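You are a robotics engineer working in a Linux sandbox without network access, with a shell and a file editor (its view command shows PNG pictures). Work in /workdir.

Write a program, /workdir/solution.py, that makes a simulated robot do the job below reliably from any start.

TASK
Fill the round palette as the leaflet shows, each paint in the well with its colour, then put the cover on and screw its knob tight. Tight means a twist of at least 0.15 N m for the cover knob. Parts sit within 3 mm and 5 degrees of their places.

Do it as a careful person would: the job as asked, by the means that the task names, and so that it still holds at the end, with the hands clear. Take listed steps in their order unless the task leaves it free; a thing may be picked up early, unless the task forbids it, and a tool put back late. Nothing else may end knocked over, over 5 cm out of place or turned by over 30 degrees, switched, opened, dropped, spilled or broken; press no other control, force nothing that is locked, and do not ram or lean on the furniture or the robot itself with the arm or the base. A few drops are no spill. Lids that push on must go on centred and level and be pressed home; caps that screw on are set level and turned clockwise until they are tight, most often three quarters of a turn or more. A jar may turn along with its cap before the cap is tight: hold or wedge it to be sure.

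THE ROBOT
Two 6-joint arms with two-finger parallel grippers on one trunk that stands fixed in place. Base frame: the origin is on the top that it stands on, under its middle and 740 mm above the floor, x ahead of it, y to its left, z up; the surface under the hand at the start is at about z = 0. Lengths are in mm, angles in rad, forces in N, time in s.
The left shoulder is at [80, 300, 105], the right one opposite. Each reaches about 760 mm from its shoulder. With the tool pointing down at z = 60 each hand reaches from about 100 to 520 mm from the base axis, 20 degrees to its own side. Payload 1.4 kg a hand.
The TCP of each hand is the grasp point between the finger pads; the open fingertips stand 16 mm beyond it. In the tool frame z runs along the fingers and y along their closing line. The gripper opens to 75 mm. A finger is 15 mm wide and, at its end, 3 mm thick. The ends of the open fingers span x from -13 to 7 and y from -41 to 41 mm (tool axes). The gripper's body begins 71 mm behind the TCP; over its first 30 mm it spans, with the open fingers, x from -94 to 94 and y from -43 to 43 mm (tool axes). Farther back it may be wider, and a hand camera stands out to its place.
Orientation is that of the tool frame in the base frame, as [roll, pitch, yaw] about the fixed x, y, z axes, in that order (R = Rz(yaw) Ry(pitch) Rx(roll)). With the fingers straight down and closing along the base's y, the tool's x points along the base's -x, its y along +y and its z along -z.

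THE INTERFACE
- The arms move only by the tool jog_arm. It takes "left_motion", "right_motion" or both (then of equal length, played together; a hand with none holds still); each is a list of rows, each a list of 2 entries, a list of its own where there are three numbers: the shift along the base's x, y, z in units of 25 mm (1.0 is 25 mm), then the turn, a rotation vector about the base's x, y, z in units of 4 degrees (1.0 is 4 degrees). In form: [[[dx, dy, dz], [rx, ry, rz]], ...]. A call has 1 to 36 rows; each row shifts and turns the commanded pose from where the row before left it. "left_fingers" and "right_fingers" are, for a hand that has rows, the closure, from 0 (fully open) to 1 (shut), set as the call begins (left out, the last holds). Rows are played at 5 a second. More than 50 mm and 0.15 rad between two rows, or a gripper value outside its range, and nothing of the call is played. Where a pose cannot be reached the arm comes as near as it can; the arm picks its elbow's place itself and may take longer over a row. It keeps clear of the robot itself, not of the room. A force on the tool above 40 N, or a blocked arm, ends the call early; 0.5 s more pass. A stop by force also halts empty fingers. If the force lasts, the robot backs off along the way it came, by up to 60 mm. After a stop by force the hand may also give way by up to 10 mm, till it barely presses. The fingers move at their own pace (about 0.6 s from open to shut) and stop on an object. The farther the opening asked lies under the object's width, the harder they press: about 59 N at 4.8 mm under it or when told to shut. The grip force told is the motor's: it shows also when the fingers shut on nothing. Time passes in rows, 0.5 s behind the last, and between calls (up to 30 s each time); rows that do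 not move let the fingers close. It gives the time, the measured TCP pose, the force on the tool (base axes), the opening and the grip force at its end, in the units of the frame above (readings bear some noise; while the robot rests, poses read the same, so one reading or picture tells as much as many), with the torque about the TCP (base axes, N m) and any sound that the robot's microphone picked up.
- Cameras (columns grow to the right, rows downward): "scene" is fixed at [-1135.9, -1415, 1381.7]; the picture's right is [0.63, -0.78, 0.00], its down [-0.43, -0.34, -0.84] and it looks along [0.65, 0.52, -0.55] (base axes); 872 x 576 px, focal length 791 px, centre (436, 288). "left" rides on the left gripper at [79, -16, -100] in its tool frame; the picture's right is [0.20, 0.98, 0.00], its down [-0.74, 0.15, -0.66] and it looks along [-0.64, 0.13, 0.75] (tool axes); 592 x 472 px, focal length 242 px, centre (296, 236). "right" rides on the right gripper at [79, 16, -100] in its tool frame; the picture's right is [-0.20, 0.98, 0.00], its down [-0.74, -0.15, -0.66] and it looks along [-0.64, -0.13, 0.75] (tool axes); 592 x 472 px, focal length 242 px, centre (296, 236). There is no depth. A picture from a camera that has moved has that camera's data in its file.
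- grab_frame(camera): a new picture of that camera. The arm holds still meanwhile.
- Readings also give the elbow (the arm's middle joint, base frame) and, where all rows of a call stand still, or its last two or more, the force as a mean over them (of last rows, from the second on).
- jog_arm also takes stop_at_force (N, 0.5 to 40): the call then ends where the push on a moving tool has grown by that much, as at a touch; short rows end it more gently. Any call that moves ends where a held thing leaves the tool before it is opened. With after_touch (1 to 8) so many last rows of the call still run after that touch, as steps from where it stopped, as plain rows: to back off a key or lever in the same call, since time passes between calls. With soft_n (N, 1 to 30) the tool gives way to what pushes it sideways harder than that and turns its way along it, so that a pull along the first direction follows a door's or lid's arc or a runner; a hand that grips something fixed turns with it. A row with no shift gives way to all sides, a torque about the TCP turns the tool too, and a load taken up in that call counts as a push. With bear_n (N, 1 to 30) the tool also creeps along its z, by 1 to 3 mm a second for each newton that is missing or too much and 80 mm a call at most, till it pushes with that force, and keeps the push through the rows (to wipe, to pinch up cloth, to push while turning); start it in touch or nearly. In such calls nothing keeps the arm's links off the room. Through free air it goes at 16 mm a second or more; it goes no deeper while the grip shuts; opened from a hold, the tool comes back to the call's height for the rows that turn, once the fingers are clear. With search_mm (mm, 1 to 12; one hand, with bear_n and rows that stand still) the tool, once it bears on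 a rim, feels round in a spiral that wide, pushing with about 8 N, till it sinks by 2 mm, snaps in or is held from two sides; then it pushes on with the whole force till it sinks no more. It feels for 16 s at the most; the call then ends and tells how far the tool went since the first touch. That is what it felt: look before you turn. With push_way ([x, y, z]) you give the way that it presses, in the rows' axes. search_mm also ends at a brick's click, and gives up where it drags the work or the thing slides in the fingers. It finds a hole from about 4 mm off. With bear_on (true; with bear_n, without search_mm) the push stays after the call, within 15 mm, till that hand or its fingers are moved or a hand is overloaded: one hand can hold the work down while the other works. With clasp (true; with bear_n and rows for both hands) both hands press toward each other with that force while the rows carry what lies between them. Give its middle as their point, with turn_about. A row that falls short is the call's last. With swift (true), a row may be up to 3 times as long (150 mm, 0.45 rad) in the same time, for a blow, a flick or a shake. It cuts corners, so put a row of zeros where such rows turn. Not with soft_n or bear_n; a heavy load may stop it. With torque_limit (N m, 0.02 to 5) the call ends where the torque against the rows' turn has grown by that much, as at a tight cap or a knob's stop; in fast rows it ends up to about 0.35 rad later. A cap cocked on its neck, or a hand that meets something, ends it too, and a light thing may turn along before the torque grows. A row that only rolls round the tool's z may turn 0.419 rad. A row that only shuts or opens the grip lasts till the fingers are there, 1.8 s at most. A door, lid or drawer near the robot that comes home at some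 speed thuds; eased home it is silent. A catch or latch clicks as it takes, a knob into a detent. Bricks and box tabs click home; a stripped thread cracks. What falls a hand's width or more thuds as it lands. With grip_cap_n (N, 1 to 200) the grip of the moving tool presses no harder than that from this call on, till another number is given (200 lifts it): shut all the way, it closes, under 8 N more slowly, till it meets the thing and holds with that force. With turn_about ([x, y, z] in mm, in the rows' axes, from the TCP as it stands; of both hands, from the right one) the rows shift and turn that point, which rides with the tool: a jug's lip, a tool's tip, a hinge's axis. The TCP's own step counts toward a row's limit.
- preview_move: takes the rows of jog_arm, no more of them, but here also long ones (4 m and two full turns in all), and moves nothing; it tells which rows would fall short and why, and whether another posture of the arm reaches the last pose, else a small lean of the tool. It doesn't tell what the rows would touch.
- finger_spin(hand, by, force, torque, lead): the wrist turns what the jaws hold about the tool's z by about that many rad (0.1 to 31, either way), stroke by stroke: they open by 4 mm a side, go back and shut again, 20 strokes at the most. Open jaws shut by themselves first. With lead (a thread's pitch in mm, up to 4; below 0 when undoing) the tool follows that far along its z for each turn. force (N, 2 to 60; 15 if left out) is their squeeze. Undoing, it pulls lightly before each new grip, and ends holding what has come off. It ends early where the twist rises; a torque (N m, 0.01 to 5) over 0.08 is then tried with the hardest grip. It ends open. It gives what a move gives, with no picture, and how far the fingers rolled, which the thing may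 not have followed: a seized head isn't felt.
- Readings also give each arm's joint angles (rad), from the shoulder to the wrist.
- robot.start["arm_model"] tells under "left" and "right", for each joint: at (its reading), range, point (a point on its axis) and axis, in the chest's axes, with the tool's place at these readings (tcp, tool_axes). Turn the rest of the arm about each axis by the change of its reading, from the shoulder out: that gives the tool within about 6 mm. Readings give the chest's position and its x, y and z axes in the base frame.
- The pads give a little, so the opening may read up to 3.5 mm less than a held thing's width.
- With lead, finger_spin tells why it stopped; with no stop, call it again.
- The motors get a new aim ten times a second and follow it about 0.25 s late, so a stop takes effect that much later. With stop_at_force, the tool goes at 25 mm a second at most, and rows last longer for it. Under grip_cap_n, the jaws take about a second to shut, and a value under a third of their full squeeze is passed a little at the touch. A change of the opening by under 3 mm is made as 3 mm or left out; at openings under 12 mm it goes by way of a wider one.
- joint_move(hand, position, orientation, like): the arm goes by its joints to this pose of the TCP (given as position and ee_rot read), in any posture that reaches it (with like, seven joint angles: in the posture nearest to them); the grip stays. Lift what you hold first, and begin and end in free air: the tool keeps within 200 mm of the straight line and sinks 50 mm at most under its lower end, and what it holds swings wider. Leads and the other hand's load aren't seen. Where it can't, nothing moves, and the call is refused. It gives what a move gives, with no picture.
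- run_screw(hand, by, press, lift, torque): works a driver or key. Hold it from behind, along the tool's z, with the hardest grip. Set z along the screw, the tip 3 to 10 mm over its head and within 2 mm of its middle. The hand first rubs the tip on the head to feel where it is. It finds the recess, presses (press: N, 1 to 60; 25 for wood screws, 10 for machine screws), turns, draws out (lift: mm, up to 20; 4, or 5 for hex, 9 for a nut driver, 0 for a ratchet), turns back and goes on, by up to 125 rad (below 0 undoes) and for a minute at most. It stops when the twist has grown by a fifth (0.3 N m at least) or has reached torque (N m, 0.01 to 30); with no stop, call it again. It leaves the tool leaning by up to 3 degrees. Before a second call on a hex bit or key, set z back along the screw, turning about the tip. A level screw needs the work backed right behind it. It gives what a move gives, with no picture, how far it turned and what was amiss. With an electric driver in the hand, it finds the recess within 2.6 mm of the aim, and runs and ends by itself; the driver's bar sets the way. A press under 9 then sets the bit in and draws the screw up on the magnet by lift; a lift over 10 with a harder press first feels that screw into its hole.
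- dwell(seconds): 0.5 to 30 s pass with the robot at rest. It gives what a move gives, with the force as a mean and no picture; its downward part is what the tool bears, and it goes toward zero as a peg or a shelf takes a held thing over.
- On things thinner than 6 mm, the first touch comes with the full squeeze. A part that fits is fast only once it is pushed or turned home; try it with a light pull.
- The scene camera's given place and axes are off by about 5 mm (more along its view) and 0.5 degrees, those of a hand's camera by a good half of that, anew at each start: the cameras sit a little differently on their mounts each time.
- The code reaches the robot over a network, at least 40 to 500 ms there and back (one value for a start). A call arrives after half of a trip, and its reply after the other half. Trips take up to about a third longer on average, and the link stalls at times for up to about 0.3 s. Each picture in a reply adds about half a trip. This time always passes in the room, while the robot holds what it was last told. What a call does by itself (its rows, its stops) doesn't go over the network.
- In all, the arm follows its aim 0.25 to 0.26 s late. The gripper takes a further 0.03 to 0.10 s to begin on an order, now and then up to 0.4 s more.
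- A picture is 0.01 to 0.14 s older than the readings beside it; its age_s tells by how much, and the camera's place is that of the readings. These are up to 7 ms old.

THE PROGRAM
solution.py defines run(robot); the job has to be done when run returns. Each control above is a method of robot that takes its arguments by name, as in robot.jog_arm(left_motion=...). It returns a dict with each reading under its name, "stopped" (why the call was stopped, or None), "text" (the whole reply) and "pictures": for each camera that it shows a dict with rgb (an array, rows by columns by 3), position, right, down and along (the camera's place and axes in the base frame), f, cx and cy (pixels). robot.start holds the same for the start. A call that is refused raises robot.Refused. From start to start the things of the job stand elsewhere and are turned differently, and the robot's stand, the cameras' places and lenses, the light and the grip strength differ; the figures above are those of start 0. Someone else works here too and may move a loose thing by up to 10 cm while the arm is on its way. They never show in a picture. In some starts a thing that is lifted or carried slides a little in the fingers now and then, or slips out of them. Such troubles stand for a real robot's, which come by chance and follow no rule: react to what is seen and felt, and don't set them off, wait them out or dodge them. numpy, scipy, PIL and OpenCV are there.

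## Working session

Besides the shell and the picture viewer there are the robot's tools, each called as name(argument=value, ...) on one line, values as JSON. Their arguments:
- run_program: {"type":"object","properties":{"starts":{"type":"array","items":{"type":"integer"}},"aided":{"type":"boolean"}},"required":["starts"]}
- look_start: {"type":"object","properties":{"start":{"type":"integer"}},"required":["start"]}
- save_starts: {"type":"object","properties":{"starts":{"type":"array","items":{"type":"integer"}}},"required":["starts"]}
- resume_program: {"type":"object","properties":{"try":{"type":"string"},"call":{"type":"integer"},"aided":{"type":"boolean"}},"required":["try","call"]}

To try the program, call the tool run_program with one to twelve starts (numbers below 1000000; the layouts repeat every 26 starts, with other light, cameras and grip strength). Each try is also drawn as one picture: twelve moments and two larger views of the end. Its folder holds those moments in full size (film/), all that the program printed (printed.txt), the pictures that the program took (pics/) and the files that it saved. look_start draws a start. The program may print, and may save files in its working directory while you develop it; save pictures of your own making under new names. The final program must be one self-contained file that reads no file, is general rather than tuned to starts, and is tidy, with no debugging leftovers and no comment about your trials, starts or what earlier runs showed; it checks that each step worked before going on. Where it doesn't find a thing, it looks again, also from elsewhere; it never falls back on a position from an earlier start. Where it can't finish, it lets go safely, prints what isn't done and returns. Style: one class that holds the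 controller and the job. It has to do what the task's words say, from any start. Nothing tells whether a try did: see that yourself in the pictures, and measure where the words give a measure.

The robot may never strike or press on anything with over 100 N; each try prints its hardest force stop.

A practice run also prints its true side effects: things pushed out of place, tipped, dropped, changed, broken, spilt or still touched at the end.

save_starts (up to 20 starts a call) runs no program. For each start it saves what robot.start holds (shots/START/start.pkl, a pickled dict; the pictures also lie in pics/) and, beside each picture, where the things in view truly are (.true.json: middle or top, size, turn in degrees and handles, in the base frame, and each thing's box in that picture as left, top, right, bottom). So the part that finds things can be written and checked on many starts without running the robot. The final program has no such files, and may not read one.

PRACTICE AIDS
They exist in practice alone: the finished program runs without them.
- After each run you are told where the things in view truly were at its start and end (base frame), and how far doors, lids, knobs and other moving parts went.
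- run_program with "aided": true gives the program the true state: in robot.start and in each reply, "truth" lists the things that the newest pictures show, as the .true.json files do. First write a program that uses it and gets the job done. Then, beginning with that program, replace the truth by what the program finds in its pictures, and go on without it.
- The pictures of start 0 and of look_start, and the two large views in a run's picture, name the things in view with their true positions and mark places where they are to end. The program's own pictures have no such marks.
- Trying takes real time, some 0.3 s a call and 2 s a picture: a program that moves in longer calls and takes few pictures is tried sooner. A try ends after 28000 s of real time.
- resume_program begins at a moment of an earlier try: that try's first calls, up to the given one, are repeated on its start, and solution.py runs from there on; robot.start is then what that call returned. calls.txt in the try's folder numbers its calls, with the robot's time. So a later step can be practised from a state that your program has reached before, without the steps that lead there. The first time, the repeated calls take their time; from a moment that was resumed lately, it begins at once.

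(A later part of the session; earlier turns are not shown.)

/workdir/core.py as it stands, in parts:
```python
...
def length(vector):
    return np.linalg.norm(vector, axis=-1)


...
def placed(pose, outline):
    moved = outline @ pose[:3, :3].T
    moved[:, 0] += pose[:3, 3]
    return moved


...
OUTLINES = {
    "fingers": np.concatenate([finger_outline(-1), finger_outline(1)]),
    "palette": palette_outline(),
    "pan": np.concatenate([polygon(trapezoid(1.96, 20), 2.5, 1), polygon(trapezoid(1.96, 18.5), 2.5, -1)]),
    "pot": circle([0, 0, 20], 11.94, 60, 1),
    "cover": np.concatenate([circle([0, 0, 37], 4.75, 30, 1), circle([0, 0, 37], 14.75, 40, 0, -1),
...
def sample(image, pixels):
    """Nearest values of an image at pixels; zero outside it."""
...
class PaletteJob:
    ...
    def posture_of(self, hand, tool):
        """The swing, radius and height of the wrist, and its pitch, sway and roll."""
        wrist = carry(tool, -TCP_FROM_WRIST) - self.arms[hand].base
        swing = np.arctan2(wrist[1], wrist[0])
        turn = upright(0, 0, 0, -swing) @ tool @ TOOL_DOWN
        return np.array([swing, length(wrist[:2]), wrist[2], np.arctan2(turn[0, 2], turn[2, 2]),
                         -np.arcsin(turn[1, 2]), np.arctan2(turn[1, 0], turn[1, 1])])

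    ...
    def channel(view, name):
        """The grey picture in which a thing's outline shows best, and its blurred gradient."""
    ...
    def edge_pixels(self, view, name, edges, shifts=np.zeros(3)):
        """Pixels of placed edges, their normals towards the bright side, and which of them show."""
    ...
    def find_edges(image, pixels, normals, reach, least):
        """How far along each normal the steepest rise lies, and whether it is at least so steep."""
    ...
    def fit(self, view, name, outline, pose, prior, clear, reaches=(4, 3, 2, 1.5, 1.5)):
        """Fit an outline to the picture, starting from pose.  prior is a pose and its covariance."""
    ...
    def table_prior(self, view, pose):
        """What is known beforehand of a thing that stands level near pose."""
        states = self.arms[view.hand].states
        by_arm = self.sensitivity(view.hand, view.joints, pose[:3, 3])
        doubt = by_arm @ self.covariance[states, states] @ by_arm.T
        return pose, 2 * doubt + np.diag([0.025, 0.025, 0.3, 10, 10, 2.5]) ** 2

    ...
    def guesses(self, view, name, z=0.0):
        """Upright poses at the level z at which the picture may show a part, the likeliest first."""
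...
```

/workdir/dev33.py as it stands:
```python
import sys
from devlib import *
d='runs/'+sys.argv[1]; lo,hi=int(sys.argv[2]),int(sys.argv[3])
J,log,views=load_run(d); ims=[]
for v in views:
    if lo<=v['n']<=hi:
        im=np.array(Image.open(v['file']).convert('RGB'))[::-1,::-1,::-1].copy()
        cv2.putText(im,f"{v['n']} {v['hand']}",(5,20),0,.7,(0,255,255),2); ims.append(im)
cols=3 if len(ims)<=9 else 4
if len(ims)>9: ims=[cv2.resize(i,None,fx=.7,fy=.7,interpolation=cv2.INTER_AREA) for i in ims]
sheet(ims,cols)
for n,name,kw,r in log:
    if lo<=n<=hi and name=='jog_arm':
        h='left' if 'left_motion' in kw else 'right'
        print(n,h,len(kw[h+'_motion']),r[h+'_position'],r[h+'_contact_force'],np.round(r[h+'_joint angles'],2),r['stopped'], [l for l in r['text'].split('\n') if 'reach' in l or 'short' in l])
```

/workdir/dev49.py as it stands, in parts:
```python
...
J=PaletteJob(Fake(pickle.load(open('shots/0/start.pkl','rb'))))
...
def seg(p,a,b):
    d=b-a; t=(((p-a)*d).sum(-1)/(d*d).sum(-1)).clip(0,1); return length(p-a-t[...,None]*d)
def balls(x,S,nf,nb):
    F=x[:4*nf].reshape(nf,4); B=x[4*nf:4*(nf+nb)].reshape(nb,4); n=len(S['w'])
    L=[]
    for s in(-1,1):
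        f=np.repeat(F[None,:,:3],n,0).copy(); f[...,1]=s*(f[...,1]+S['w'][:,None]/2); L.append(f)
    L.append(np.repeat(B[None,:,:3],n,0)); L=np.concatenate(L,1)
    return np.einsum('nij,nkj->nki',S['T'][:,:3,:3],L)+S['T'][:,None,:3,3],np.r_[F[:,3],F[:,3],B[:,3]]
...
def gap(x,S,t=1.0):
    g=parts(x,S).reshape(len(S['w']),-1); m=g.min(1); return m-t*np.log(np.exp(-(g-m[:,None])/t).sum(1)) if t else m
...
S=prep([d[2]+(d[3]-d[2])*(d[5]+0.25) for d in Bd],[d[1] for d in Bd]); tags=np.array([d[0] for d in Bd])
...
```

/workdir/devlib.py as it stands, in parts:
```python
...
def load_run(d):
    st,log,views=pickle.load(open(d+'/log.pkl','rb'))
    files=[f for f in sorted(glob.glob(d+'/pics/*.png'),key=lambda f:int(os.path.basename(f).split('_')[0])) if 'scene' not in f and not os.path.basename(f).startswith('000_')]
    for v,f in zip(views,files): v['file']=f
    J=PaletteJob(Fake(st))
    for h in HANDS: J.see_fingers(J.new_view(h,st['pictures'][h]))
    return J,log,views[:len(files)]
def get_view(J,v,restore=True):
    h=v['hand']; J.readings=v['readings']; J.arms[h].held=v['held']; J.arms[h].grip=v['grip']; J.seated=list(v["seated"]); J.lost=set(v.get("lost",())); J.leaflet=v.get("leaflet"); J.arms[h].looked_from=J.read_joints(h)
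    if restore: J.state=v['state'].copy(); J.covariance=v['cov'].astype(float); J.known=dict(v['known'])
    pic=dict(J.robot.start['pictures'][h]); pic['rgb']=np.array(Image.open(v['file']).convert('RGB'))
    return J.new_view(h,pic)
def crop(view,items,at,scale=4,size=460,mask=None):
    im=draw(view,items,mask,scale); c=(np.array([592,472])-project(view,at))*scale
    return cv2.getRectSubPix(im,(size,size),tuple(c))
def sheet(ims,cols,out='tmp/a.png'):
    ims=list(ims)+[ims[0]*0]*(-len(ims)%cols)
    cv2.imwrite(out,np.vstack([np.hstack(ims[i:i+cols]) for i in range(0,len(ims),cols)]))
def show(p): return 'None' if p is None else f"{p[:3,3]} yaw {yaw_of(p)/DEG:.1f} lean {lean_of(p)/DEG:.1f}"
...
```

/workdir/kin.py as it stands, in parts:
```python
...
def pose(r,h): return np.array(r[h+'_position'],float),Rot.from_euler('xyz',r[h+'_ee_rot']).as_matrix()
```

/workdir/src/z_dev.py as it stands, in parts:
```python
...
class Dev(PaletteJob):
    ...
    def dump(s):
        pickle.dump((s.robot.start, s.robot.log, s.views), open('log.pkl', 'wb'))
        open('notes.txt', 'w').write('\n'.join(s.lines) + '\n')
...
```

```bash
cd /workdir && cat > dev50.py <<'E'
from dev49 import *
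x=pickle.load(open('tmp/x.pkl','rb')); g=gap(x,S,0)
for i in np.argsort(-g)[:110:3]:
    T=S['T'][i]; po=J.posture_of('right',T)
    print(tags[i],S['w'][i],'%.0f'%g[i],po*[57.3,1,1,57.3,57.3,57.3],'j',S['j'][i][1:4],'tcp r %.0f z %.0f'%(length((T[:3,3]-base)[:2]),T[2,3]), T[:2,3])
E
python3 dev50.py
```

```text
pole 44.0 70 [ 85.44 461.58  72.41  11.12  -0.    46.22] j [ 0.89 -0.56 -0.13] tcp r 401 z 20 [123.5   95.94]
base 44.0 51 [-87.54 185.85  33.6   21.79  24.71 -69.66] j [-0.    0.94 -0.56] tcp r 162 z 20 [ 172.14 -417.15]
base 44.0 51 [ 44.35 222.49  44.25  37.11  -0.   -82.68] j [ 0.19  0.72 -0.26] tcp r 126 z 20 [ 113.65 -186.43]
base 75.0 50 [-78.13 216.21  66.42  23.66   0.    87.04] j [ 0.04  0.74 -0.37] tcp r 154 z 20 [  47.34 -453.18]
base 75.0 46 [-78.8  170.48  48.01   0.    24.62 -97.36] j [-0.24  1.04 -0.8 ] tcp r 207 z 20 [ 201.11 -451.46]
base 44.0 42 [ 53.41 212.25  62.63  34.64  20.26 -50.77] j [ 0.09  0.73 -0.22] tcp r 140 z 65 [  52.13 -160.29]
base 44.0 41 [-78.   254.29  17.49  39.08  -0.   -16.27] j [ 0.37  0.62 -0.3 ] tcp r 117 z 20 [  96.32 -411.47]
base 75.0 37 [-86.87 166.27  63.01   0.27 -16.32  68.83] j [-0.3   1.01 -0.71] tcp r 173 z 20 [ -17.78 -454.07]
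base 44.0 36 [  57.57  224.48   45.74   39.14    4.76 -100.32] j [ 0.2   0.7  -0.22] tcp r 140 z 20 [  80.74 -161.12]
base 44.0 36 [-49.69 155.03  60.64  -0.   -19.12  52.97] j [-0.35  1.06 -0.71] tcp r 156 z 20 [  76.31 -454.62]
base 75.0 35 [-77.44 161.56  86.83  -8.08 -14.97 -54.66] j [-0.42  0.99 -0.71] tcp r 160 z 20 [  86.78 -458.11]
base 44.0 34 [-72.05 197.12  48.78  27.96 -15.61  97.41] j [ 0.03  0.84 -0.39] tcp r 158 z 20 [  18.31 -452.73]
base 75.0 31 [-68.62 134.27  44.04  -6.5   26.13 -90.9 ] j [-0.46  1.19 -0.85] tcp r 187 z 20 [ 219.55 -398.16]
base 44.0 28 [-75.23 136.28  84.29  -0.    23.94 104.63] j [-0.49  1.03 -0.54] tcp r 150 z 20 [ 125.21 -435.13]
base 75.0 27 [-55.35 164.34  85.61  -0.   -25.22 -55.01] j [-0.36  0.95 -0.6 ] tcp r 144 z 25 [ 107.64 -436.08]
pole 75.0 26 [ 91.8  424.96  49.34   6.41 -23.65  54.65] j [ 0.71 -0.17 -0.44] tcp r 397 z 20 [147.5   87.29]
pole 44.0 24 [  40.7   162.36   49.16   13.69   24.06 -107.59] j [-0.2   1.01 -0.58] tcp r 178 z 20 [  99.5  -125.96]
base 44.0 22 [ 54.1  216.82  88.26  29.63  -0.   -31.81] j [ 0.03  0.67 -0.18] tcp r 105 z 67 [ 101.09 -203.59]
base 75.0 22 [-67.45 166.36 117.07  -0.    -9.95  51.73] j [-0.39  0.84 -0.45] tcp r 153 z 64 [  55.39 -452.43]
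pole 44.0 21 [104.61 225.39 176.36  -0.   -26.4  -23.79] j [-0.18  0.46 -0.28] tcp r 194 z 124 [  69.5  -106.12]
base 75.0 20 [ 16.58 200.41  17.07  32.64  22.68 -42.55] j [ 0.17  0.87 -0.47] tcp r 133 z 20 [ 126.39 -184.58]
base 75.0 19 [-83.98 206.78  89.43  14.61   0.   -12.3 ] j [-0.1   0.75 -0.4 ] tcp r 124 z 44 [  82.26 -421.48]
base 44.0 18 [-75.45 164.45 100.53  -0.     0.56 -20.54] j [-0.38  0.9  -0.52] tcp r 124 z 39 [ 107.48 -414.91]
pole 44.0 17 [101.13 228.55 139.75   7.04   1.02  87.08] j [-0.11  0.55 -0.31] tcp r 210 z 79 [ 60.5  -90.01]
pole 44.0 17 [103.11 235.72 158.76   0.   -21.39 -70.08] j [-0.13  0.49 -0.36] tcp r 222 z 94 [ 31.5  -79.91]
base 75.0 15 [  0.   193.73  32.51  35.55 -17.81 -42.81] j [ 0.11  0.86 -0.36] tcp r 74 z 20 [ 130.11 -322.3 ]
base 44.0 15 [ 11.99 153.49  34.66  17.28  26.75 -39.98] j [-0.17  1.07 -0.6 ] tcp r 129 z 20 [ 118.42 -185.19]
base 75.0 14 [ 54.27 155.48 133.97  -0.    -1.1  -57.03] j [-0.45  0.81 -0.36] tcp r 136 z 72 [ 109.44 -173.43]
pole 75.0 13 [ 92.37 241.62  48.99  27.61 -18.31  81.44] j [ 0.19  0.66 -0.37] tcp r 193 z 29 [ 146.5  -127.22]
base 44.0 12 [-82.8  169.25  81.32   0.     0.   -21.28] j [-0.33  0.95 -0.63] tcp r 129 z 20 [  91.94 -425.13]
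pole 44.0 12 [104.86 240.72 187.19   0.   -22.74 109.85] j [-0.12  0.36 -0.24] tcp r 275 z 155 [ 93.5  -26.53]
pole 75.0 11 [ 66.41 303.73  79.66   8.37  25.48 -53.68] j [ 0.25  0.42 -0.52] tcp r 278 z 55 [ 68.5  -21.74]
base 44.0 11 [-50.68 141.16  85.24   0.   -15.62 -58.18] j [-0.47  1.02 -0.55] tcp r 118 z 20 [ 127.96 -396.71]
pole 75.0 10 [ 83.43 269.74 106.33  18.05  -0.   111.04] j [ 0.13  0.45 -0.27] tcp r 237 z 48 [127.5  -72.92]
base 44.0 10 [-23.71 177.59  56.58  32.99   0.    94.98] j [-0.03  0.89 -0.28] tcp r 100 z 20 [ 125.   -376.33]
pole 75.0 9 [ 88.11 380.13  95.21   0.     0.    96.01] j [ 0.46  0.05 -0.51] tcp r 387 z 34 [116.5   83.17]
pole 75.0 9 [ 75.38 354.36 124.41   2.33  25.56 -85.38] j [ 0.35  0.09 -0.4 ] tcp r 363 z 98 [39.5  62.49]
```

```bash
cd /workdir && cat > dev51.py <<'E'
from dev49 import *
import dev49
NF,NB=4,2
def parts(x,S):
    p,r=balls(x,S,NF,NB); y=x[4*(NF+NB):]; P=S['P']; A=S['A']; b=base*[1,1,0]
    p=np.concatenate([p,P[:,4:5],(P[:,2:3]+P[:,3:4])/2,(P[:,2:3]+3*P[:,3:4])/4],1); r=np.r_[r,y[14],y[14],y[14]]
    up=np.array([0,0,1.])
    foot=seg(p,b,b+y[0]*up)-y[1]
    plate=seg(p,b+[0,-y[2],y[3]],b+[0,y[2],y[3]])-y[4]
    sh=length(p-P[:,1][:,None])-y[5]
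    ua=seg(p,P[:,1][:,None],P[:,2][:,None])-y[6]
    pf=seg(p,np.array([y[7],0,0]),np.array([y[7],0,y[8]]))-y[9]
    po=seg(p,np.array([y[10],0,0]),np.array([y[11],0,500]))-y[12]
    return np.stack([foot,plate,sh,ua,pf,po],1)-r
def gap(x,S,t=1.0):
    g=parts(x,S).reshape(len(S['w']),-1); m=g.min(1); return m-t*np.log(np.exp(-(g-m[:,None])/t).sum(1)) if t else m
x0=np.r_[0,2,12,6, -4,0,-12,15, -2,18,-60,15, -70,4,-65,29,  -35,0,-80,49, 84,18,-116,18,   38,44, 85,-15,40, 45,40, -5,35,53, 39,-160,20, 0, 35.]
def res(x,t): return np.r_[gap(x,S,t),gap(x,SF,t).clip(None,0),0.1*(x-x0)]
if __name__=='__main__':
    x=x0
    for t in (4,2,1,0.3): x=least_squares(res,x,args=(t,),loss='soft_l1',f_scale=3).x
    print(x[:4*(NF+NB)].reshape(-1,4),x[4*(NF+NB):]); g=gap(x,S,0); pickle.dump(x,open('tmp/x2.pkl','wb'))
    for tag in('base','pole'): print(tag,np.percentile(g[tags==tag],[1,5,25,50,75,95,99]))
    print('free',np.percentile(gap(x,SF,0),[0,1,5,25]))
    G=parts(x,S); k=G.reshape(len(g),-1).argmin(1); print(np.bincount(k,minlength=G[0].size).reshape(G[0].shape))
    for i in np.argsort(-g)[:12]:
        T=S['T'][i]; po=J.posture_of('right',T)
        print(tags[i],S['w'][i],'%.0f'%g[i],po*[57.3,1,1,57.3,57.3,57.3],'tcp r %.0f z %.0f'%(length((T[:3,3]-base)[:2]),T[2,3]), T[:2,3])
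E
python3 dev51.py; grep -E 'plan (blue|grey)' runs/015_start5/notes.txt; grep 'plan yellow' runs/01[45]_start8/notes.txt
```

```text
[[  -0.24    0.68   -2.14   10.46]
 [ -34.92    6.09  -26.3    10.52]
 [  -4.04   12.03  -59.86   17.58]
 [ -76.88    8.89  -64.12   21.43]
 [ -43.25   -0.11  -71.84   49.75]
 [  81.59   18.4  -117.64   20.08]] [  38.     35.09   69.98   46.55   40.83   45.91   40.87   -3.8    30.94   55.14   37.98 -166.82   22.97   -0.     36.11]
base [-7.83 -4.85 -1.74 -0.1   1.97  5.09  7.  ]
pole [-10.68  -6.17  -2.32   0.11   2.51   7.51  18.18]
free [-4.76 -2.22 -0.53  5.43]
[[  0   0   0   0   0   0   0   0   0   0   0   0   0]
 [ 59  15  16  10  28   6  17   5   3   0   0   0   0]
 [ 27  14 116  44  23   5  90  45  49  71   0   0   0]
 [  0   0   0   0   0   0   1   0   0 127   0  29   0]
 [ 21   0   1  20  61  24  14  54  16   0   0   0   0]
 [ 11   0   0  39  28   7  13  86  21  93   0   0   1]]
pole 44.0 49 [ 85.44 461.58  72.41  11.12  -0.    46.22] tcp r 401 z 20 [123.5   95.94]
pole 75.0 33 [107.05 220.13 205.07   0.   -15.43  19.58] tcp r 188 z 154 [  63.5  -111.94]
pole 75.0 27 [ 91.8  424.96  49.34   6.41 -23.65  54.65] tcp r 397 z 20 [147.5   87.29]
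pole 44.0 20 [104.61 225.39 176.36  -0.   -26.4  -23.79] tcp r 194 z 124 [  69.5  -106.12]
pole 44.0 19 [ 98.83 203.82  78.4   -0.   -21.27  46.83] tcp r 196 z 40 [ 122.49 -114.4 ]
pole 44.0 18 [ 94.87 225.24  43.22  10.04 -25.78  49.81] tcp r 202 z 20 [ 147.5  -118.12]
pole 44.0 18 [101.13 228.55 139.75   7.04   1.02  87.08] tcp r 210 z 79 [ 60.5  -90.01]
pole 44.0 16 [102.29 218.28 132.88  -2.3   -0.     8.14] tcp r 182 z 70 [  27.5  -121.29]
pole 44.0 16 [103.11 235.72 158.76   0.   -21.39 -70.08] tcp r 222 z 94 [ 31.5  -79.91]
pole 44.0 15 [103.81 226.85 171.72   0.11  -9.23  96.83] tcp r 242 z 119 [ 72.5  -58.18]
pole 44.0 13 [104.86 240.72 187.19   0.   -22.74 109.85] tcp r 275 z 155 [ 93.5  -26.53]
pole 44.0 11 [ 99.57 206.31  90.38   0.     0.    74.49] tcp r 199 z 29 [  69.5  -101.02]
[45 t=66] plan grey right [ 0.   0.  25.5] yaw 75.0 lean 0.0 at [  52.72 -175.1     0.  ] yaw -0.3 lean 0.0 0.3s
```

```bash
cd /workdir && python3 dev33.py 019_start49 366 380 | cut -c1-150; cp tmp/a.png tmp/b.png; cat dev25.py dev37.py
```

```text
367 right 6 [268.1, -323.4, 125.2] [3.0, 1.5, 1.4] [-0.09 -0.13  0.    1.93  1.27  1.61  0.04] None []
368 left 14 [591.4, 62.7, 68.6] [4.1, -0.9, 1.9] [ 0.33  0.93  0.    0.8   0.84  1.12 -0.59] None []
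370 left 12 [270.3, 154.9, 170.2] [3.5, -0.6, 1.3] [ 0.59 -0.12  0.    1.75  1.25  1.54 -0.  ] None []
372 left 12 [599.8, 55.6, 63.1] [-4.3, 1.7, 0.4] [ 0.34  1.01  0.    0.66  0.89  1.14 -0.54] None []
374 left 11 [586.2, 63.1, 32.3] [-4.3, 1.5, -1.5] [ 0.34  0.91  0.    0.97  0.7   1.13 -0.55] None []
376 left 12 [271.6, 154.9, 171.4] [2.3, -0.9, 2.3] [ 0.59 -0.12  0.    1.74  1.26  1.55 -0.  ] None []
378 left 12 [601.1, 58.2, 63.0] [1.1, -0.2, 2.0] [ 0.34  1.01  0.    0.66  0.89  1.13 -0.55] None []
380 left 12 [272.2, 154.5, 169.8] [1.9, 0.5, 0.1] [ 0.58 -0.11  0.    1.74  1.26  1.54 -0.  ] None []
import sys
from devlib import *
d,name,lo,hi=sys.argv[1],sys.argv[2],int(sys.argv[3]),int(sys.argv[4])
J,log,views=load_run('runs/'+d); ims=[]
ref=[v['known'][name] for v in views if name in v['known'] and v['n']>=lo][0]
for v in views:
    if lo<=v['n']<=hi:
        view=get_view(J,v); O=OUTLINES[kind_of(name)]
        px=project(view,ref[:3,3]+[0,0,20])
        if not sample(view.clear,px[None])[0]: continue
        G=[g for g in J.guesses(view,name) if length((g-ref)[:2,3])<25]
        g=G[0] if G else J.best_match(view,name,O,[ref],grid(14,1),view.clear)
        f=J.fit(view,name,O,g,J.table_prior(view,g),view.clear)
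        if not f: print(v['n'],'no fit'); continue
        print(v['n'],'guessed',len(G),'q %.2f shown %.2f'%(f.quality,f.shown),J.looks_like(view,name,f.pose),name in POTS and J.paint_in_pot(view,f.pose),'wood',J.on_wood(view,name,f.pose),'steep %.2f'%unit(view.pose[:3,3]-f.pose[:3,3])[2],show(f.pose))
        ims.append(crop(view,[(O,f.pose)] if len(sys.argv)>5 else [],f.pose[:3,3]+[0,0,20],4,300))
sheet(ims,5)
import sys
from devlib import *
d,name,lo,hi=sys.argv[1],sys.argv[2],int(sys.argv[3]),int(sys.argv[4])
J,log,views=load_run('runs/'+d); ims=[]
for v in views:
    if lo<=v['n']<=hi:
        view=get_view(J,v); J.last_fit=None
        p=J.see_palette(view); f=J.last_fit
        print(v['n'],'pal',show(p),'| fit',f and (show(f.pose),round(f.quality,2),f.count),'known',show(v['known'].get('palette')))
        print('    state',J.state[16:32]*np.r_[[57.3]*6,[1000]*4,[57.3]*3,[1]*3])
        ims.append(cv2.resize(draw(view,[(OUTLINES['palette'],f.pose)] if f else [],None,2),None,fx=.6,fy=.6,interpolation=cv2.INTER_AREA))
sheet(ims,min(3,len(ims)))
```

View /workdir/tmp/b.png

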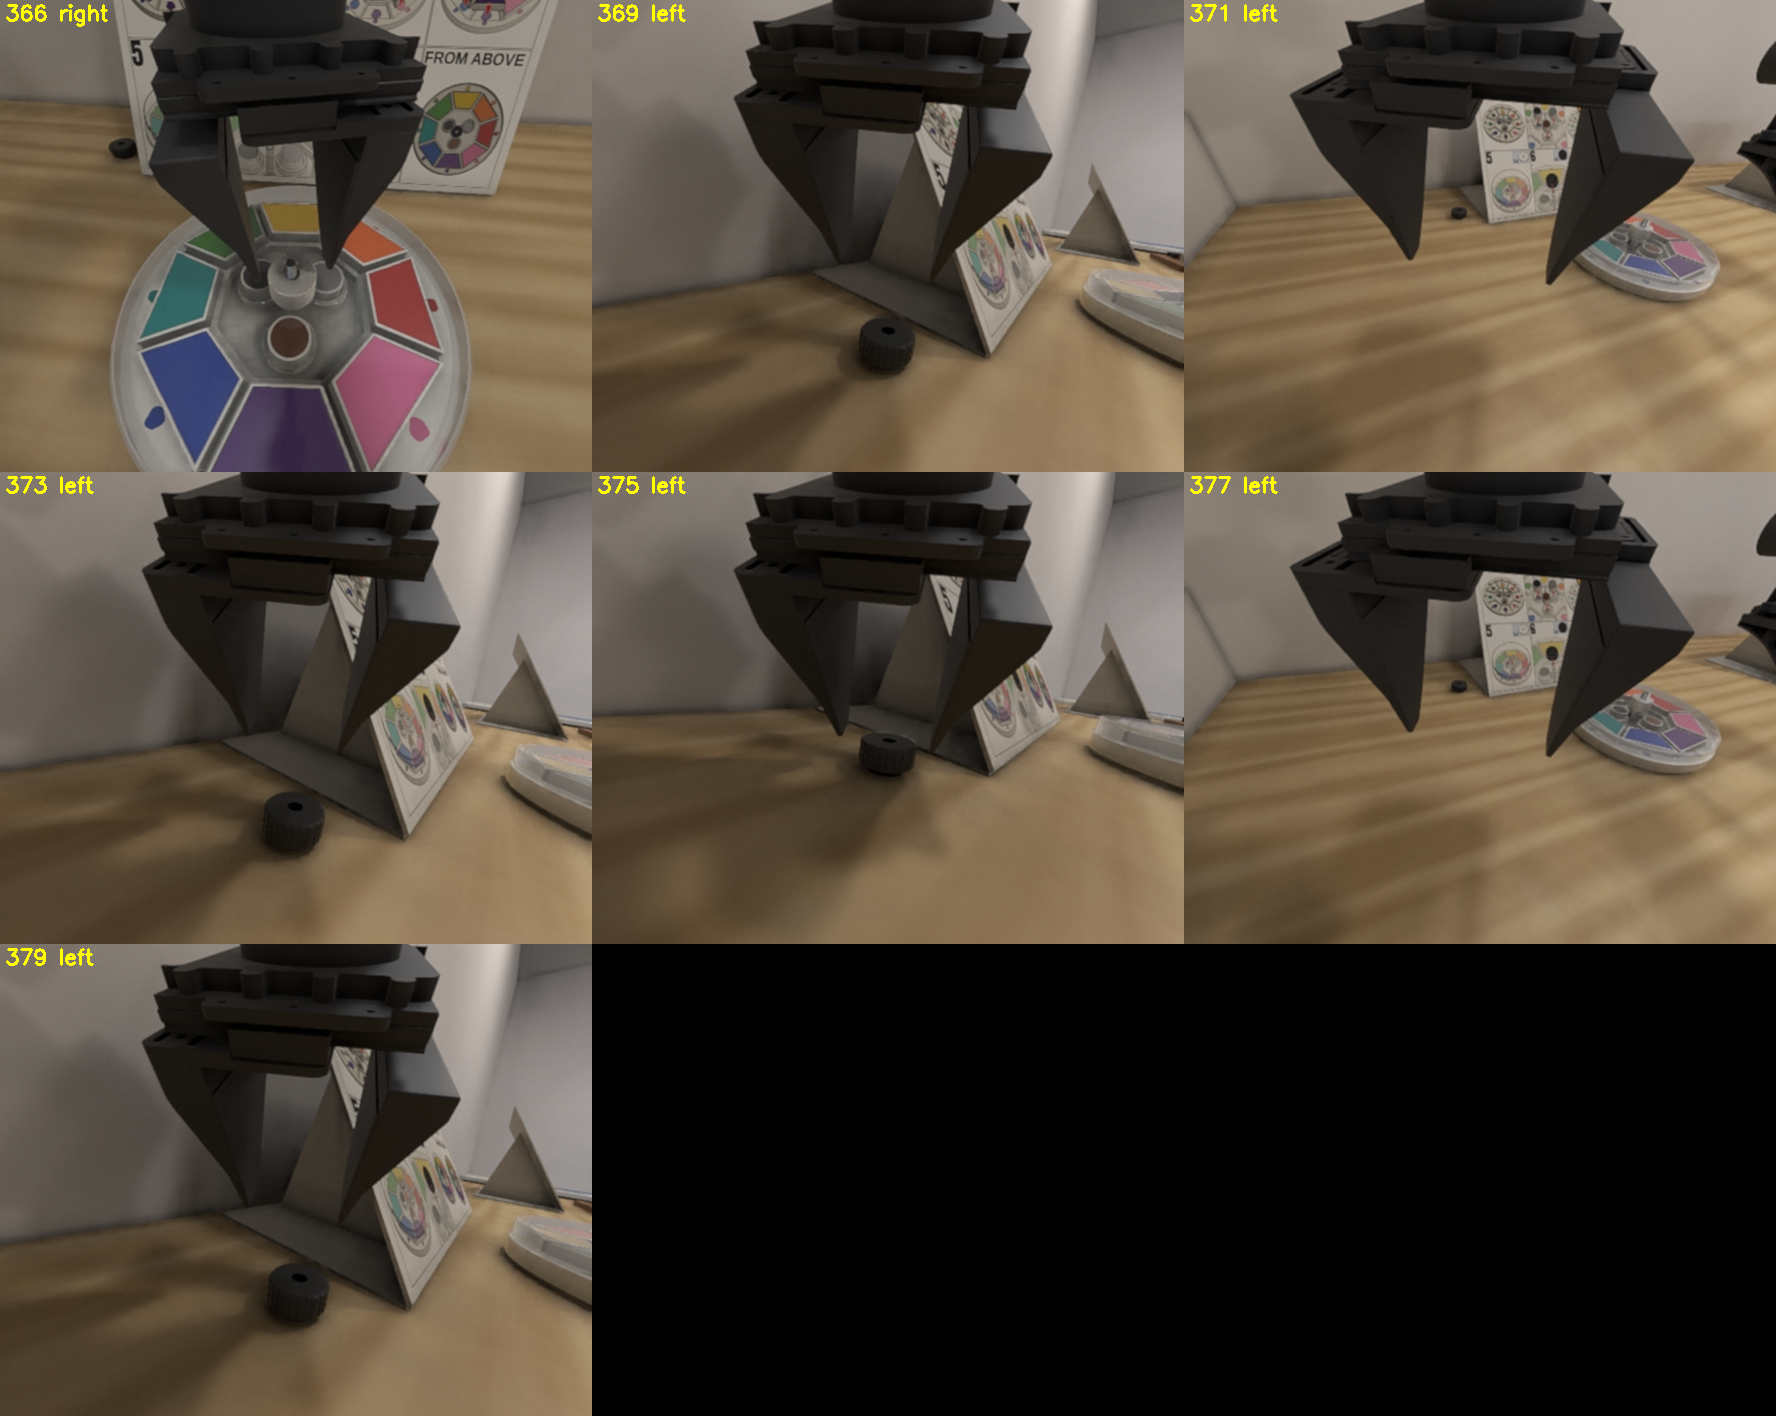

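```bash
cd /workdir && python3 dev25.py 019_start49 knob 366 430 x; grep -c . runs/019_start49/notes.txt; grep -n "knob" runs/019_start49/notes.txt | sed -n 1,3p | cut -c1-200
```

```text
369 guessed 2 q 0.43 shown 1.00 True False wood True steep 0.58 [582.93  46.05  -1.  ] yaw 0.1 lean 1.3
371 guessed 3 q 0.87 shown 1.00 True False wood True steep 0.49 [602.36  39.06  -9.34] yaw 0.1 lean 1.9
373 guessed 2 q 0.74 shown 1.00 True False wood True steep 0.60 [590.02  43.83   0.51] yaw -0.2 lean 1.2
375 guessed 1 q 0.75 shown 1.00 True False wood True steep 0.40 [587.05  42.59   2.07] yaw 0.0 lean 2.1
377 guessed 4 q 0.82 shown 1.00 True False wood True steep 0.49 [602.11  41.91  -4.5 ] yaw 0.3 lean 0.9
379 guessed 2 q 0.63 shown 1.00 True False wood True steep 0.59 [590.16  44.56   2.3 ] yaw -0.4 lean 1.5
381 guessed 5 q 0.88 shown 1.00 True False wood True steep 0.48 [610.57  39.08  -2.17] yaw -0.4 lean 0.9
383 guessed 2 q 0.62 shown 1.00 True False wood True steep 0.60 [589.84  44.49   3.5 ] yaw -0.0 lean 1.4
385 guessed 6 q 0.88 shown 1.00 True False wood True steep 0.48 [610.    38.51  -2.71] yaw 0.1 lean 0.2
387 guessed 3 q 0.78 shown 1.00 True False wood True steep 0.60 [590.1   44.65   5.59] yaw -0.1 lean 1.7
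389 guessed 2 q 0.68 shown 1.00 True False wood True steep 0.42 [583.8   46.98   2.24] yaw -0.0 lean 0.7
391 guessed 4 q 0.85 shown 1.00 True False wood True steep 0.49 [603.7   42.13  -4.62] yaw 0.1 lean 0.6
393 guessed 2 q 0.57 shown 1.00 True False wood True steep 0.61 [587.2   48.2    2.57] yaw 0.2 lean 0.2
395 guessed 5 q 0.87 shown 1.00 True False wood True steep 0.49 [609.17  40.17  -5.65] yaw -0.2 lean 0.4
397 guessed 2 q 0.65 shown 1.00 True False wood True steep 0.60 [589.34  45.37   5.32] yaw 0.3 lean 1.4
399 guessed 5 q 0.88 shown 1.00 True False wood True steep 0.48 [611.4   39.73  -2.3 ] yaw -0.6 lean 0.8
401 guessed 2 q 0.66 shown 1.00 True False wood True steep 0.60 [589.56  44.87   5.91] yaw -0.9 lean 1.5
403 guessed 3 q 0.29 shown 1.00 True False wood True steep 0.51 [576.39  48.88   0.54] yaw 0.5 lean 1.2
405 guessed 2 q 0.78 shown 1.00 True False wood True steep 0.61 [589.33  46.55   7.1 ] yaw 0.1 lean 1.5
407 guessed 3 q 0.84 shown 1.00 True False wood True steep 0.49 [585.67  45.74   1.24] yaw -0.1 lean 1.0
409 guessed 3 q 0.72 shown 1.00 True False wood True steep 0.45 [584.3   49.09  -0.91] yaw 0.1 lean 1.1
411 guessed 1 q 0.84 shown 1.00 True False wood True steep 0.50 [596.84  48.96  -7.86] yaw 0.4 lean 1.6
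413 guessed 1 q 0.81 shown 1.00 True False wood True steep 0.60 [588.45  51.3    0.86] yaw -0.2 lean 1.2
415 guessed 4 q 0.66 shown 1.00 True False wood True steep 0.42 [585.21  49.92   1.28] yaw 0.0 lean 1.1
420 guessed 2 q 0.84 shown 1.00 True False wood True steep 0.72 [584.58  50.75  -1.01] yaw -0.1 lean 0.6
422 guessed 3 q 0.88 shown 1.00 True False wood True steep 0.50 [600.38  45.8   -7.96] yaw -0.6 lean 1.7
424 guessed 0 q 0.25 shown 1.00 False False wood True steep 0.58 [603.81  40.41  -3.61] yaw -2.9 lean 0.8
426 guessed 0 q 0.21 shown 1.00 True False wood True steep 0.50 [575.59  28.18  -2.21] yaw -2.4 lean 0.4
428 guessed 1 q 0.62 shown 1.00 True False wood True steep 0.69 [582.73  62.75   1.65] yaw -0.8 lean 1.3
430 guessed 2 q 0.90 shown 1.00 True False wood True steep 0.50 [610.58  61.78  -6.76] yaw -0.3 lean 1.1
303
1:[0 t=0] survey ['black', 'grey', 'brown', 'red', 'yellow', 'green', 'teal', 'blue', 'purple', 'cover', 'knob']
189:[366 t=635] checkpoint knob
190:[366 t=635] plan knob left [-4.82  8.35 18.99] yaw -60.0 lean 40.0 at [590.91  41.77   0.  ] yaw -2.5 lean 0.0 0.2s lw 242 room 13
```

View /workdir/tmp/a.png

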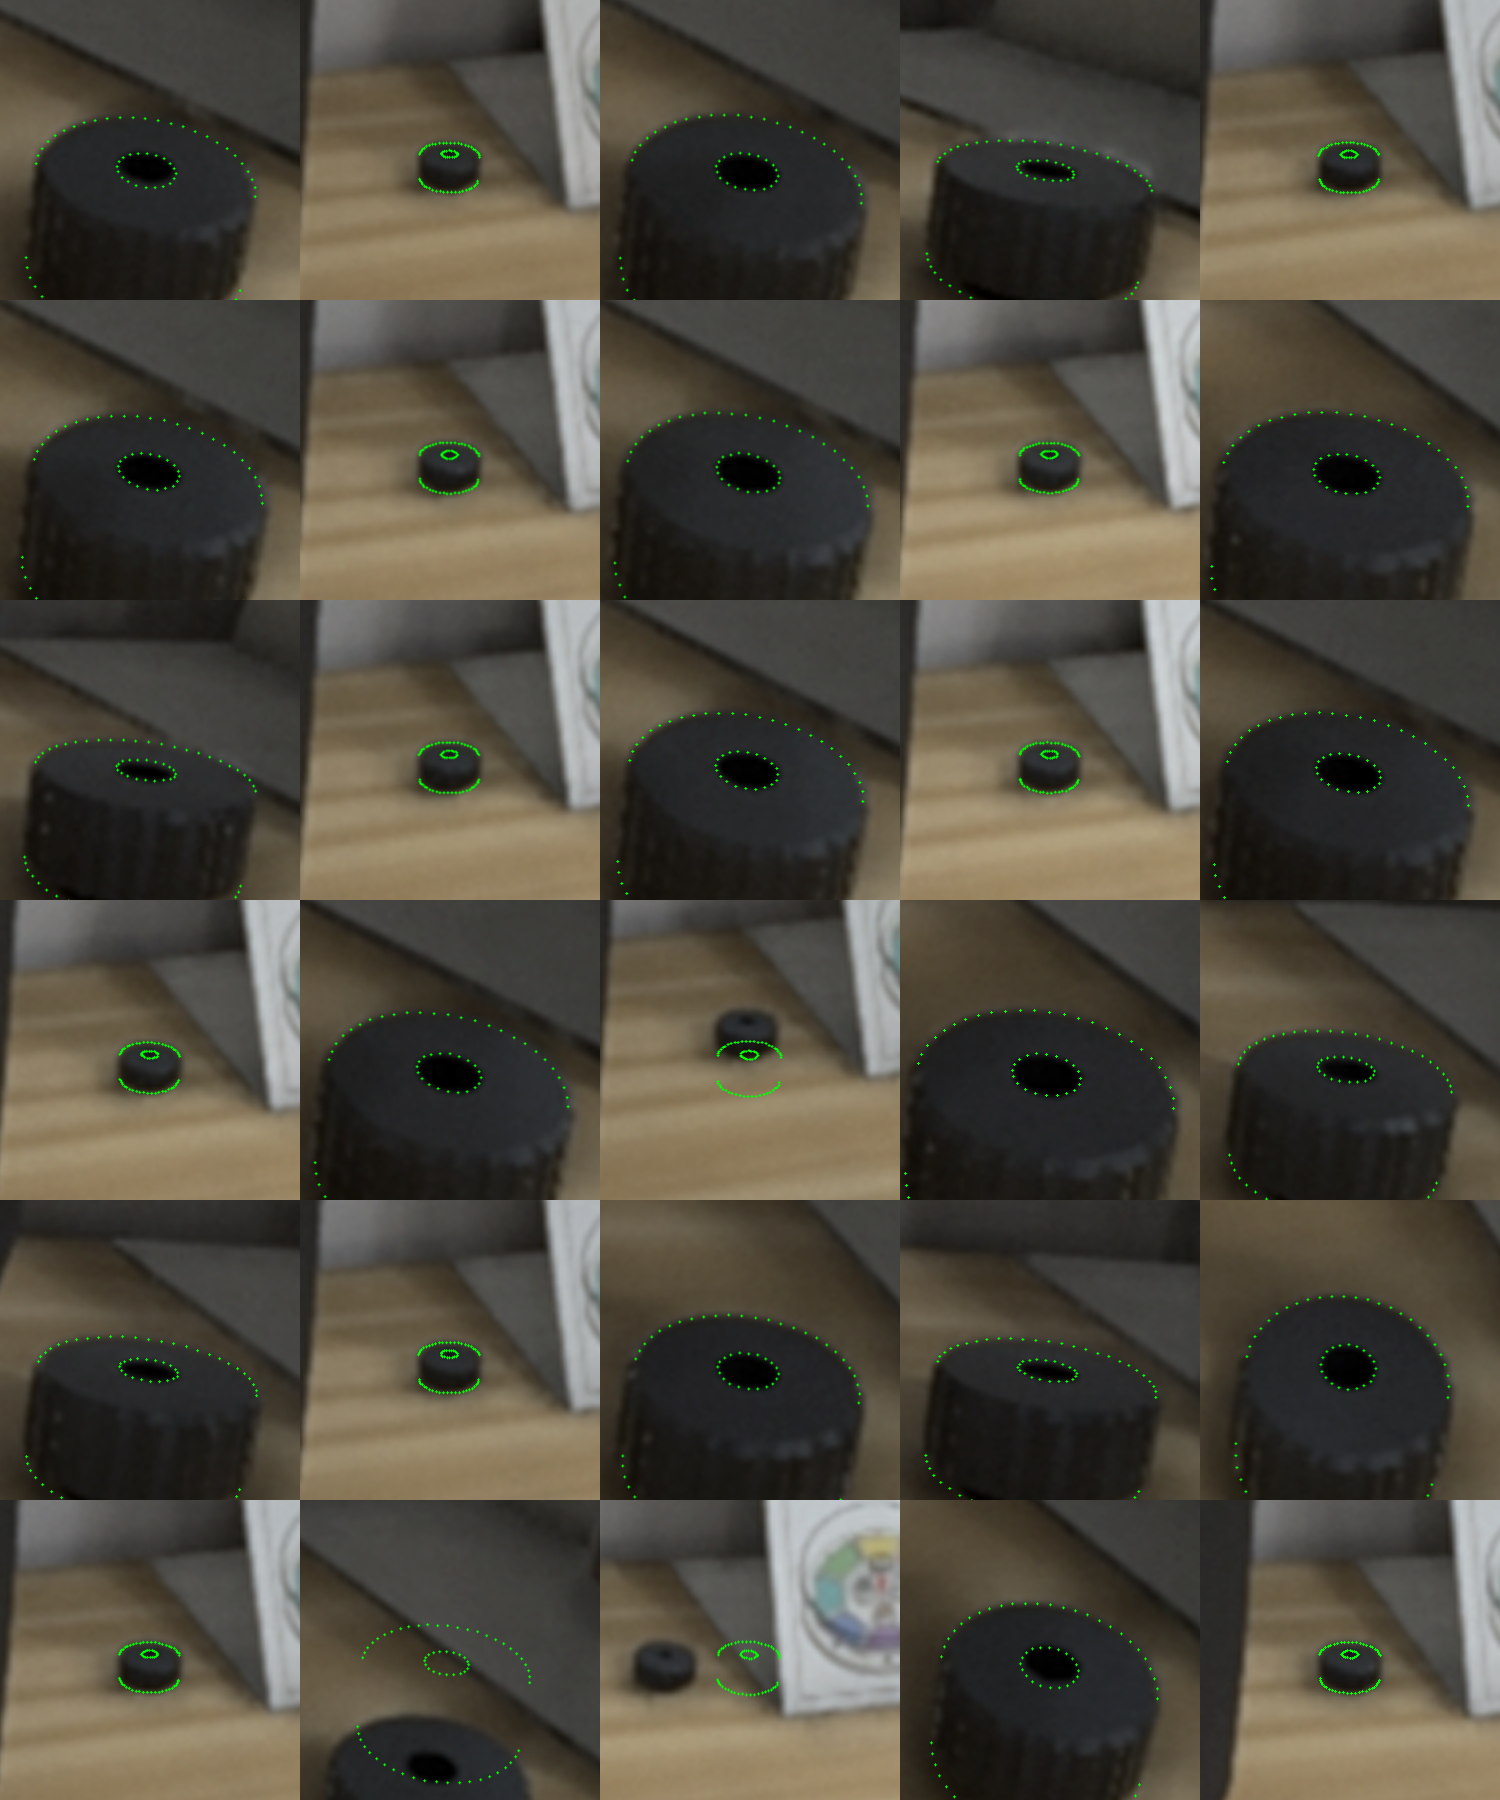

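```bash
cd /workdir && cat > dev52.py <<'E'
from devlib import *
J,log,views=load_run('runs/019_start49'); ims=[]; name='knob'; O=OUTLINES[name]
for v in views:
    if v['n'] in (369,375,379,393,415,428):
        view=get_view(J,v); g=[g for g in J.guesses(view,name) if length(g[:2,3]-[588,48])<25][0]
        f=J.fit(view,name,O,g,J.table_prior(view,g),view.clear)
        px,nm,sh=J.edge_pixels(view,name,placed(f.pose,O)); off,sharp=J.find_edges(J.channel(view,name)[0],px,nm,2.5,0.8+0.02*sample(view.hsv[...,2],px))
        print(v['n'],'%.2f'%f.quality,show(f.pose))
        for a,b in((0,20),(20,68),(68,116)): print('   ',' '.join(('%.1f'%o if s else 'x') for o,s in zip(off[a:b][sh[a:b]],sharp[a:b][sh[a:b]])))
        view.rgb=view.rgb*2; ims.append(crop(view,[(O,f.pose)],f.pose[:3,3]+[0,0,8],6,480))
sheet(ims,3)
E
python3 dev52.py
```

```text
369 0.43 [582.93  46.05  -1.  ] yaw 0.1 lean 1.3
    -0.0 -0.4 -0.8 -1.1 -1.2 -1.4 -1.5 -1.3 -1.3 -1.4 -1.4 -1.3 -0.6 -0.1 0.0 0.1 0.1 0.0 0.1 0.1
    -0.1 -0.2 -0.5 -0.5 0.0 0.0 -0.1 -0.1 -0.7 -1.0 -0.8 x x x x x x x x -0.1 0.1 0.1 0.2 0.1 0.0 -0.0
    -0.3 x 2.3 0.7 1.3 1.4 2.4 x x x 1.9 1.2 2.3 2.1 2.2 1.0 -0.1 0.1 x x -2.0 -1.4
375 0.75 [587.01  42.65   2.08] yaw 0.1 lean 2.1
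    -0.4 -0.6 -1.3 -1.1 -0.7 -1.0 -1.0 -0.8 -0.8 -0.7 -0.3 -0.1 0.1 0.0 -0.2 -0.5 -0.6 -0.4 -0.5 -0.5
    0.4 0.2 -0.1 -0.2 -0.0 0.1 0.1 -0.0 0.1 0.1 -0.0 0.0 0.0 -0.0 0.1 -0.0 0.0 -0.1 0.0 0.2 -0.0 -0.2 0.1 -0.0 0.1
    -0.3 -1.8 -2.1 x 1.8 x -1.0 -0.7 -0.3 0.2 0.2 0.5 0.5 0.4 0.3 -0.3 -1.0 -2.1 -2.1 -2.0 -1.2 -0.6 -0.1
379 0.63 [590.16  44.52   2.29] yaw -0.7 lean 1.5
    -0.2 -0.3 -0.2 -0.2 -0.0 -0.1 -0.1 -0.3 -0.1 -0.2 -0.1 0.0 -0.0 -0.2 -0.3 -0.2 -0.3 -0.5 -0.5 -0.4
    -0.1 -0.1 -0.1 0.1 0.5 1.0 1.5 0.4 -0.1 -0.1 x x x x x x x x x 0.5 0.3 0.5 0.3 0.2 0.1 -0.1
    0.8 1.2 -2.2 x x x x x -0.1 0.1 0.4 -0.0 0.0 0.1 x x x x -0.0 -0.1 0.8 1.0
393 0.53 [587.38  48.03   2.41] yaw 0.2 lean 0.5
    -0.5 -0.8 -1.0 -0.8 -0.8 -0.7 -0.7 -0.7 -0.5 -0.4 -0.2 -0.0 0.0 0.1 0.1 -0.1 -0.2 -0.4 -0.5 -0.5
    -0.1 -0.4 -0.7 -0.2 0.2 0.2 1.0 0.3 -0.4 -0.4 x x x x x x x x 0.5 0.5 0.4 0.2 0.1 0.1 -0.1 -0.2
    0.0 0.2 x x x x x x x x x x x 1.5 x x x 1.8 -0.9 -0.8 0.1 0.3
415 0.69 [585.14  49.96   1.3 ] yaw -0.0 lean 1.2
    -0.9 -0.7 -0.8 -0.9 -1.0 -0.4 -0.3 -0.4 -0.5 -0.4 -0.4 -0.2 0.2 -0.1 -0.4 -0.5 -0.6 -0.9 -0.8 -0.9
    0.1 0.1 0.2 -0.0 0.1 0.1 -0.1 -0.3 -0.3 0.0 0.4 -0.2 -0.3 -0.1 0.2 0.3 0.3 0.4 -0.3 -0.4 0.1 0.3 -0.1 -0.1 -0.1 -0.0
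    0.7 -2.0 -1.9 -1.3 x 2.1 -0.5 -0.1 0.2 0.7 0.6 1.0 0.8 0.7 0.3 -0.3 -0.7 -2.0 -1.7 -1.5 -0.7 -0.1
428 0.62 [582.92  62.59   1.48] yaw -0.4 lean 1.6
    0.0 0.0 -0.6 -1.1 -1.3 -1.6 -1.8 -1.5 -1.6 -1.6 -1.2 -1.0 -0.5 -0.2 0.1 0.3 0.1 0.2 0.2 0.2
    -0.1 0.0 -0.1 -0.0 -0.4 -0.1 0.1 0.3 0.4 0.2 -0.0 -0.1 -0.2 -0.1 -0.1 -0.0 -0.1 -0.3 -0.1 0.0 0.1 0.1 0.1 -0.0 0.1 -0.0
    -1.1 -0.0 x 2.4 2.5 1.4 1.0 -0.1 2.4 x x x 2.0 1.5 0.9 0.1 -0.3 -1.9 -2.0 -1.8 -1.0 -0.4
```

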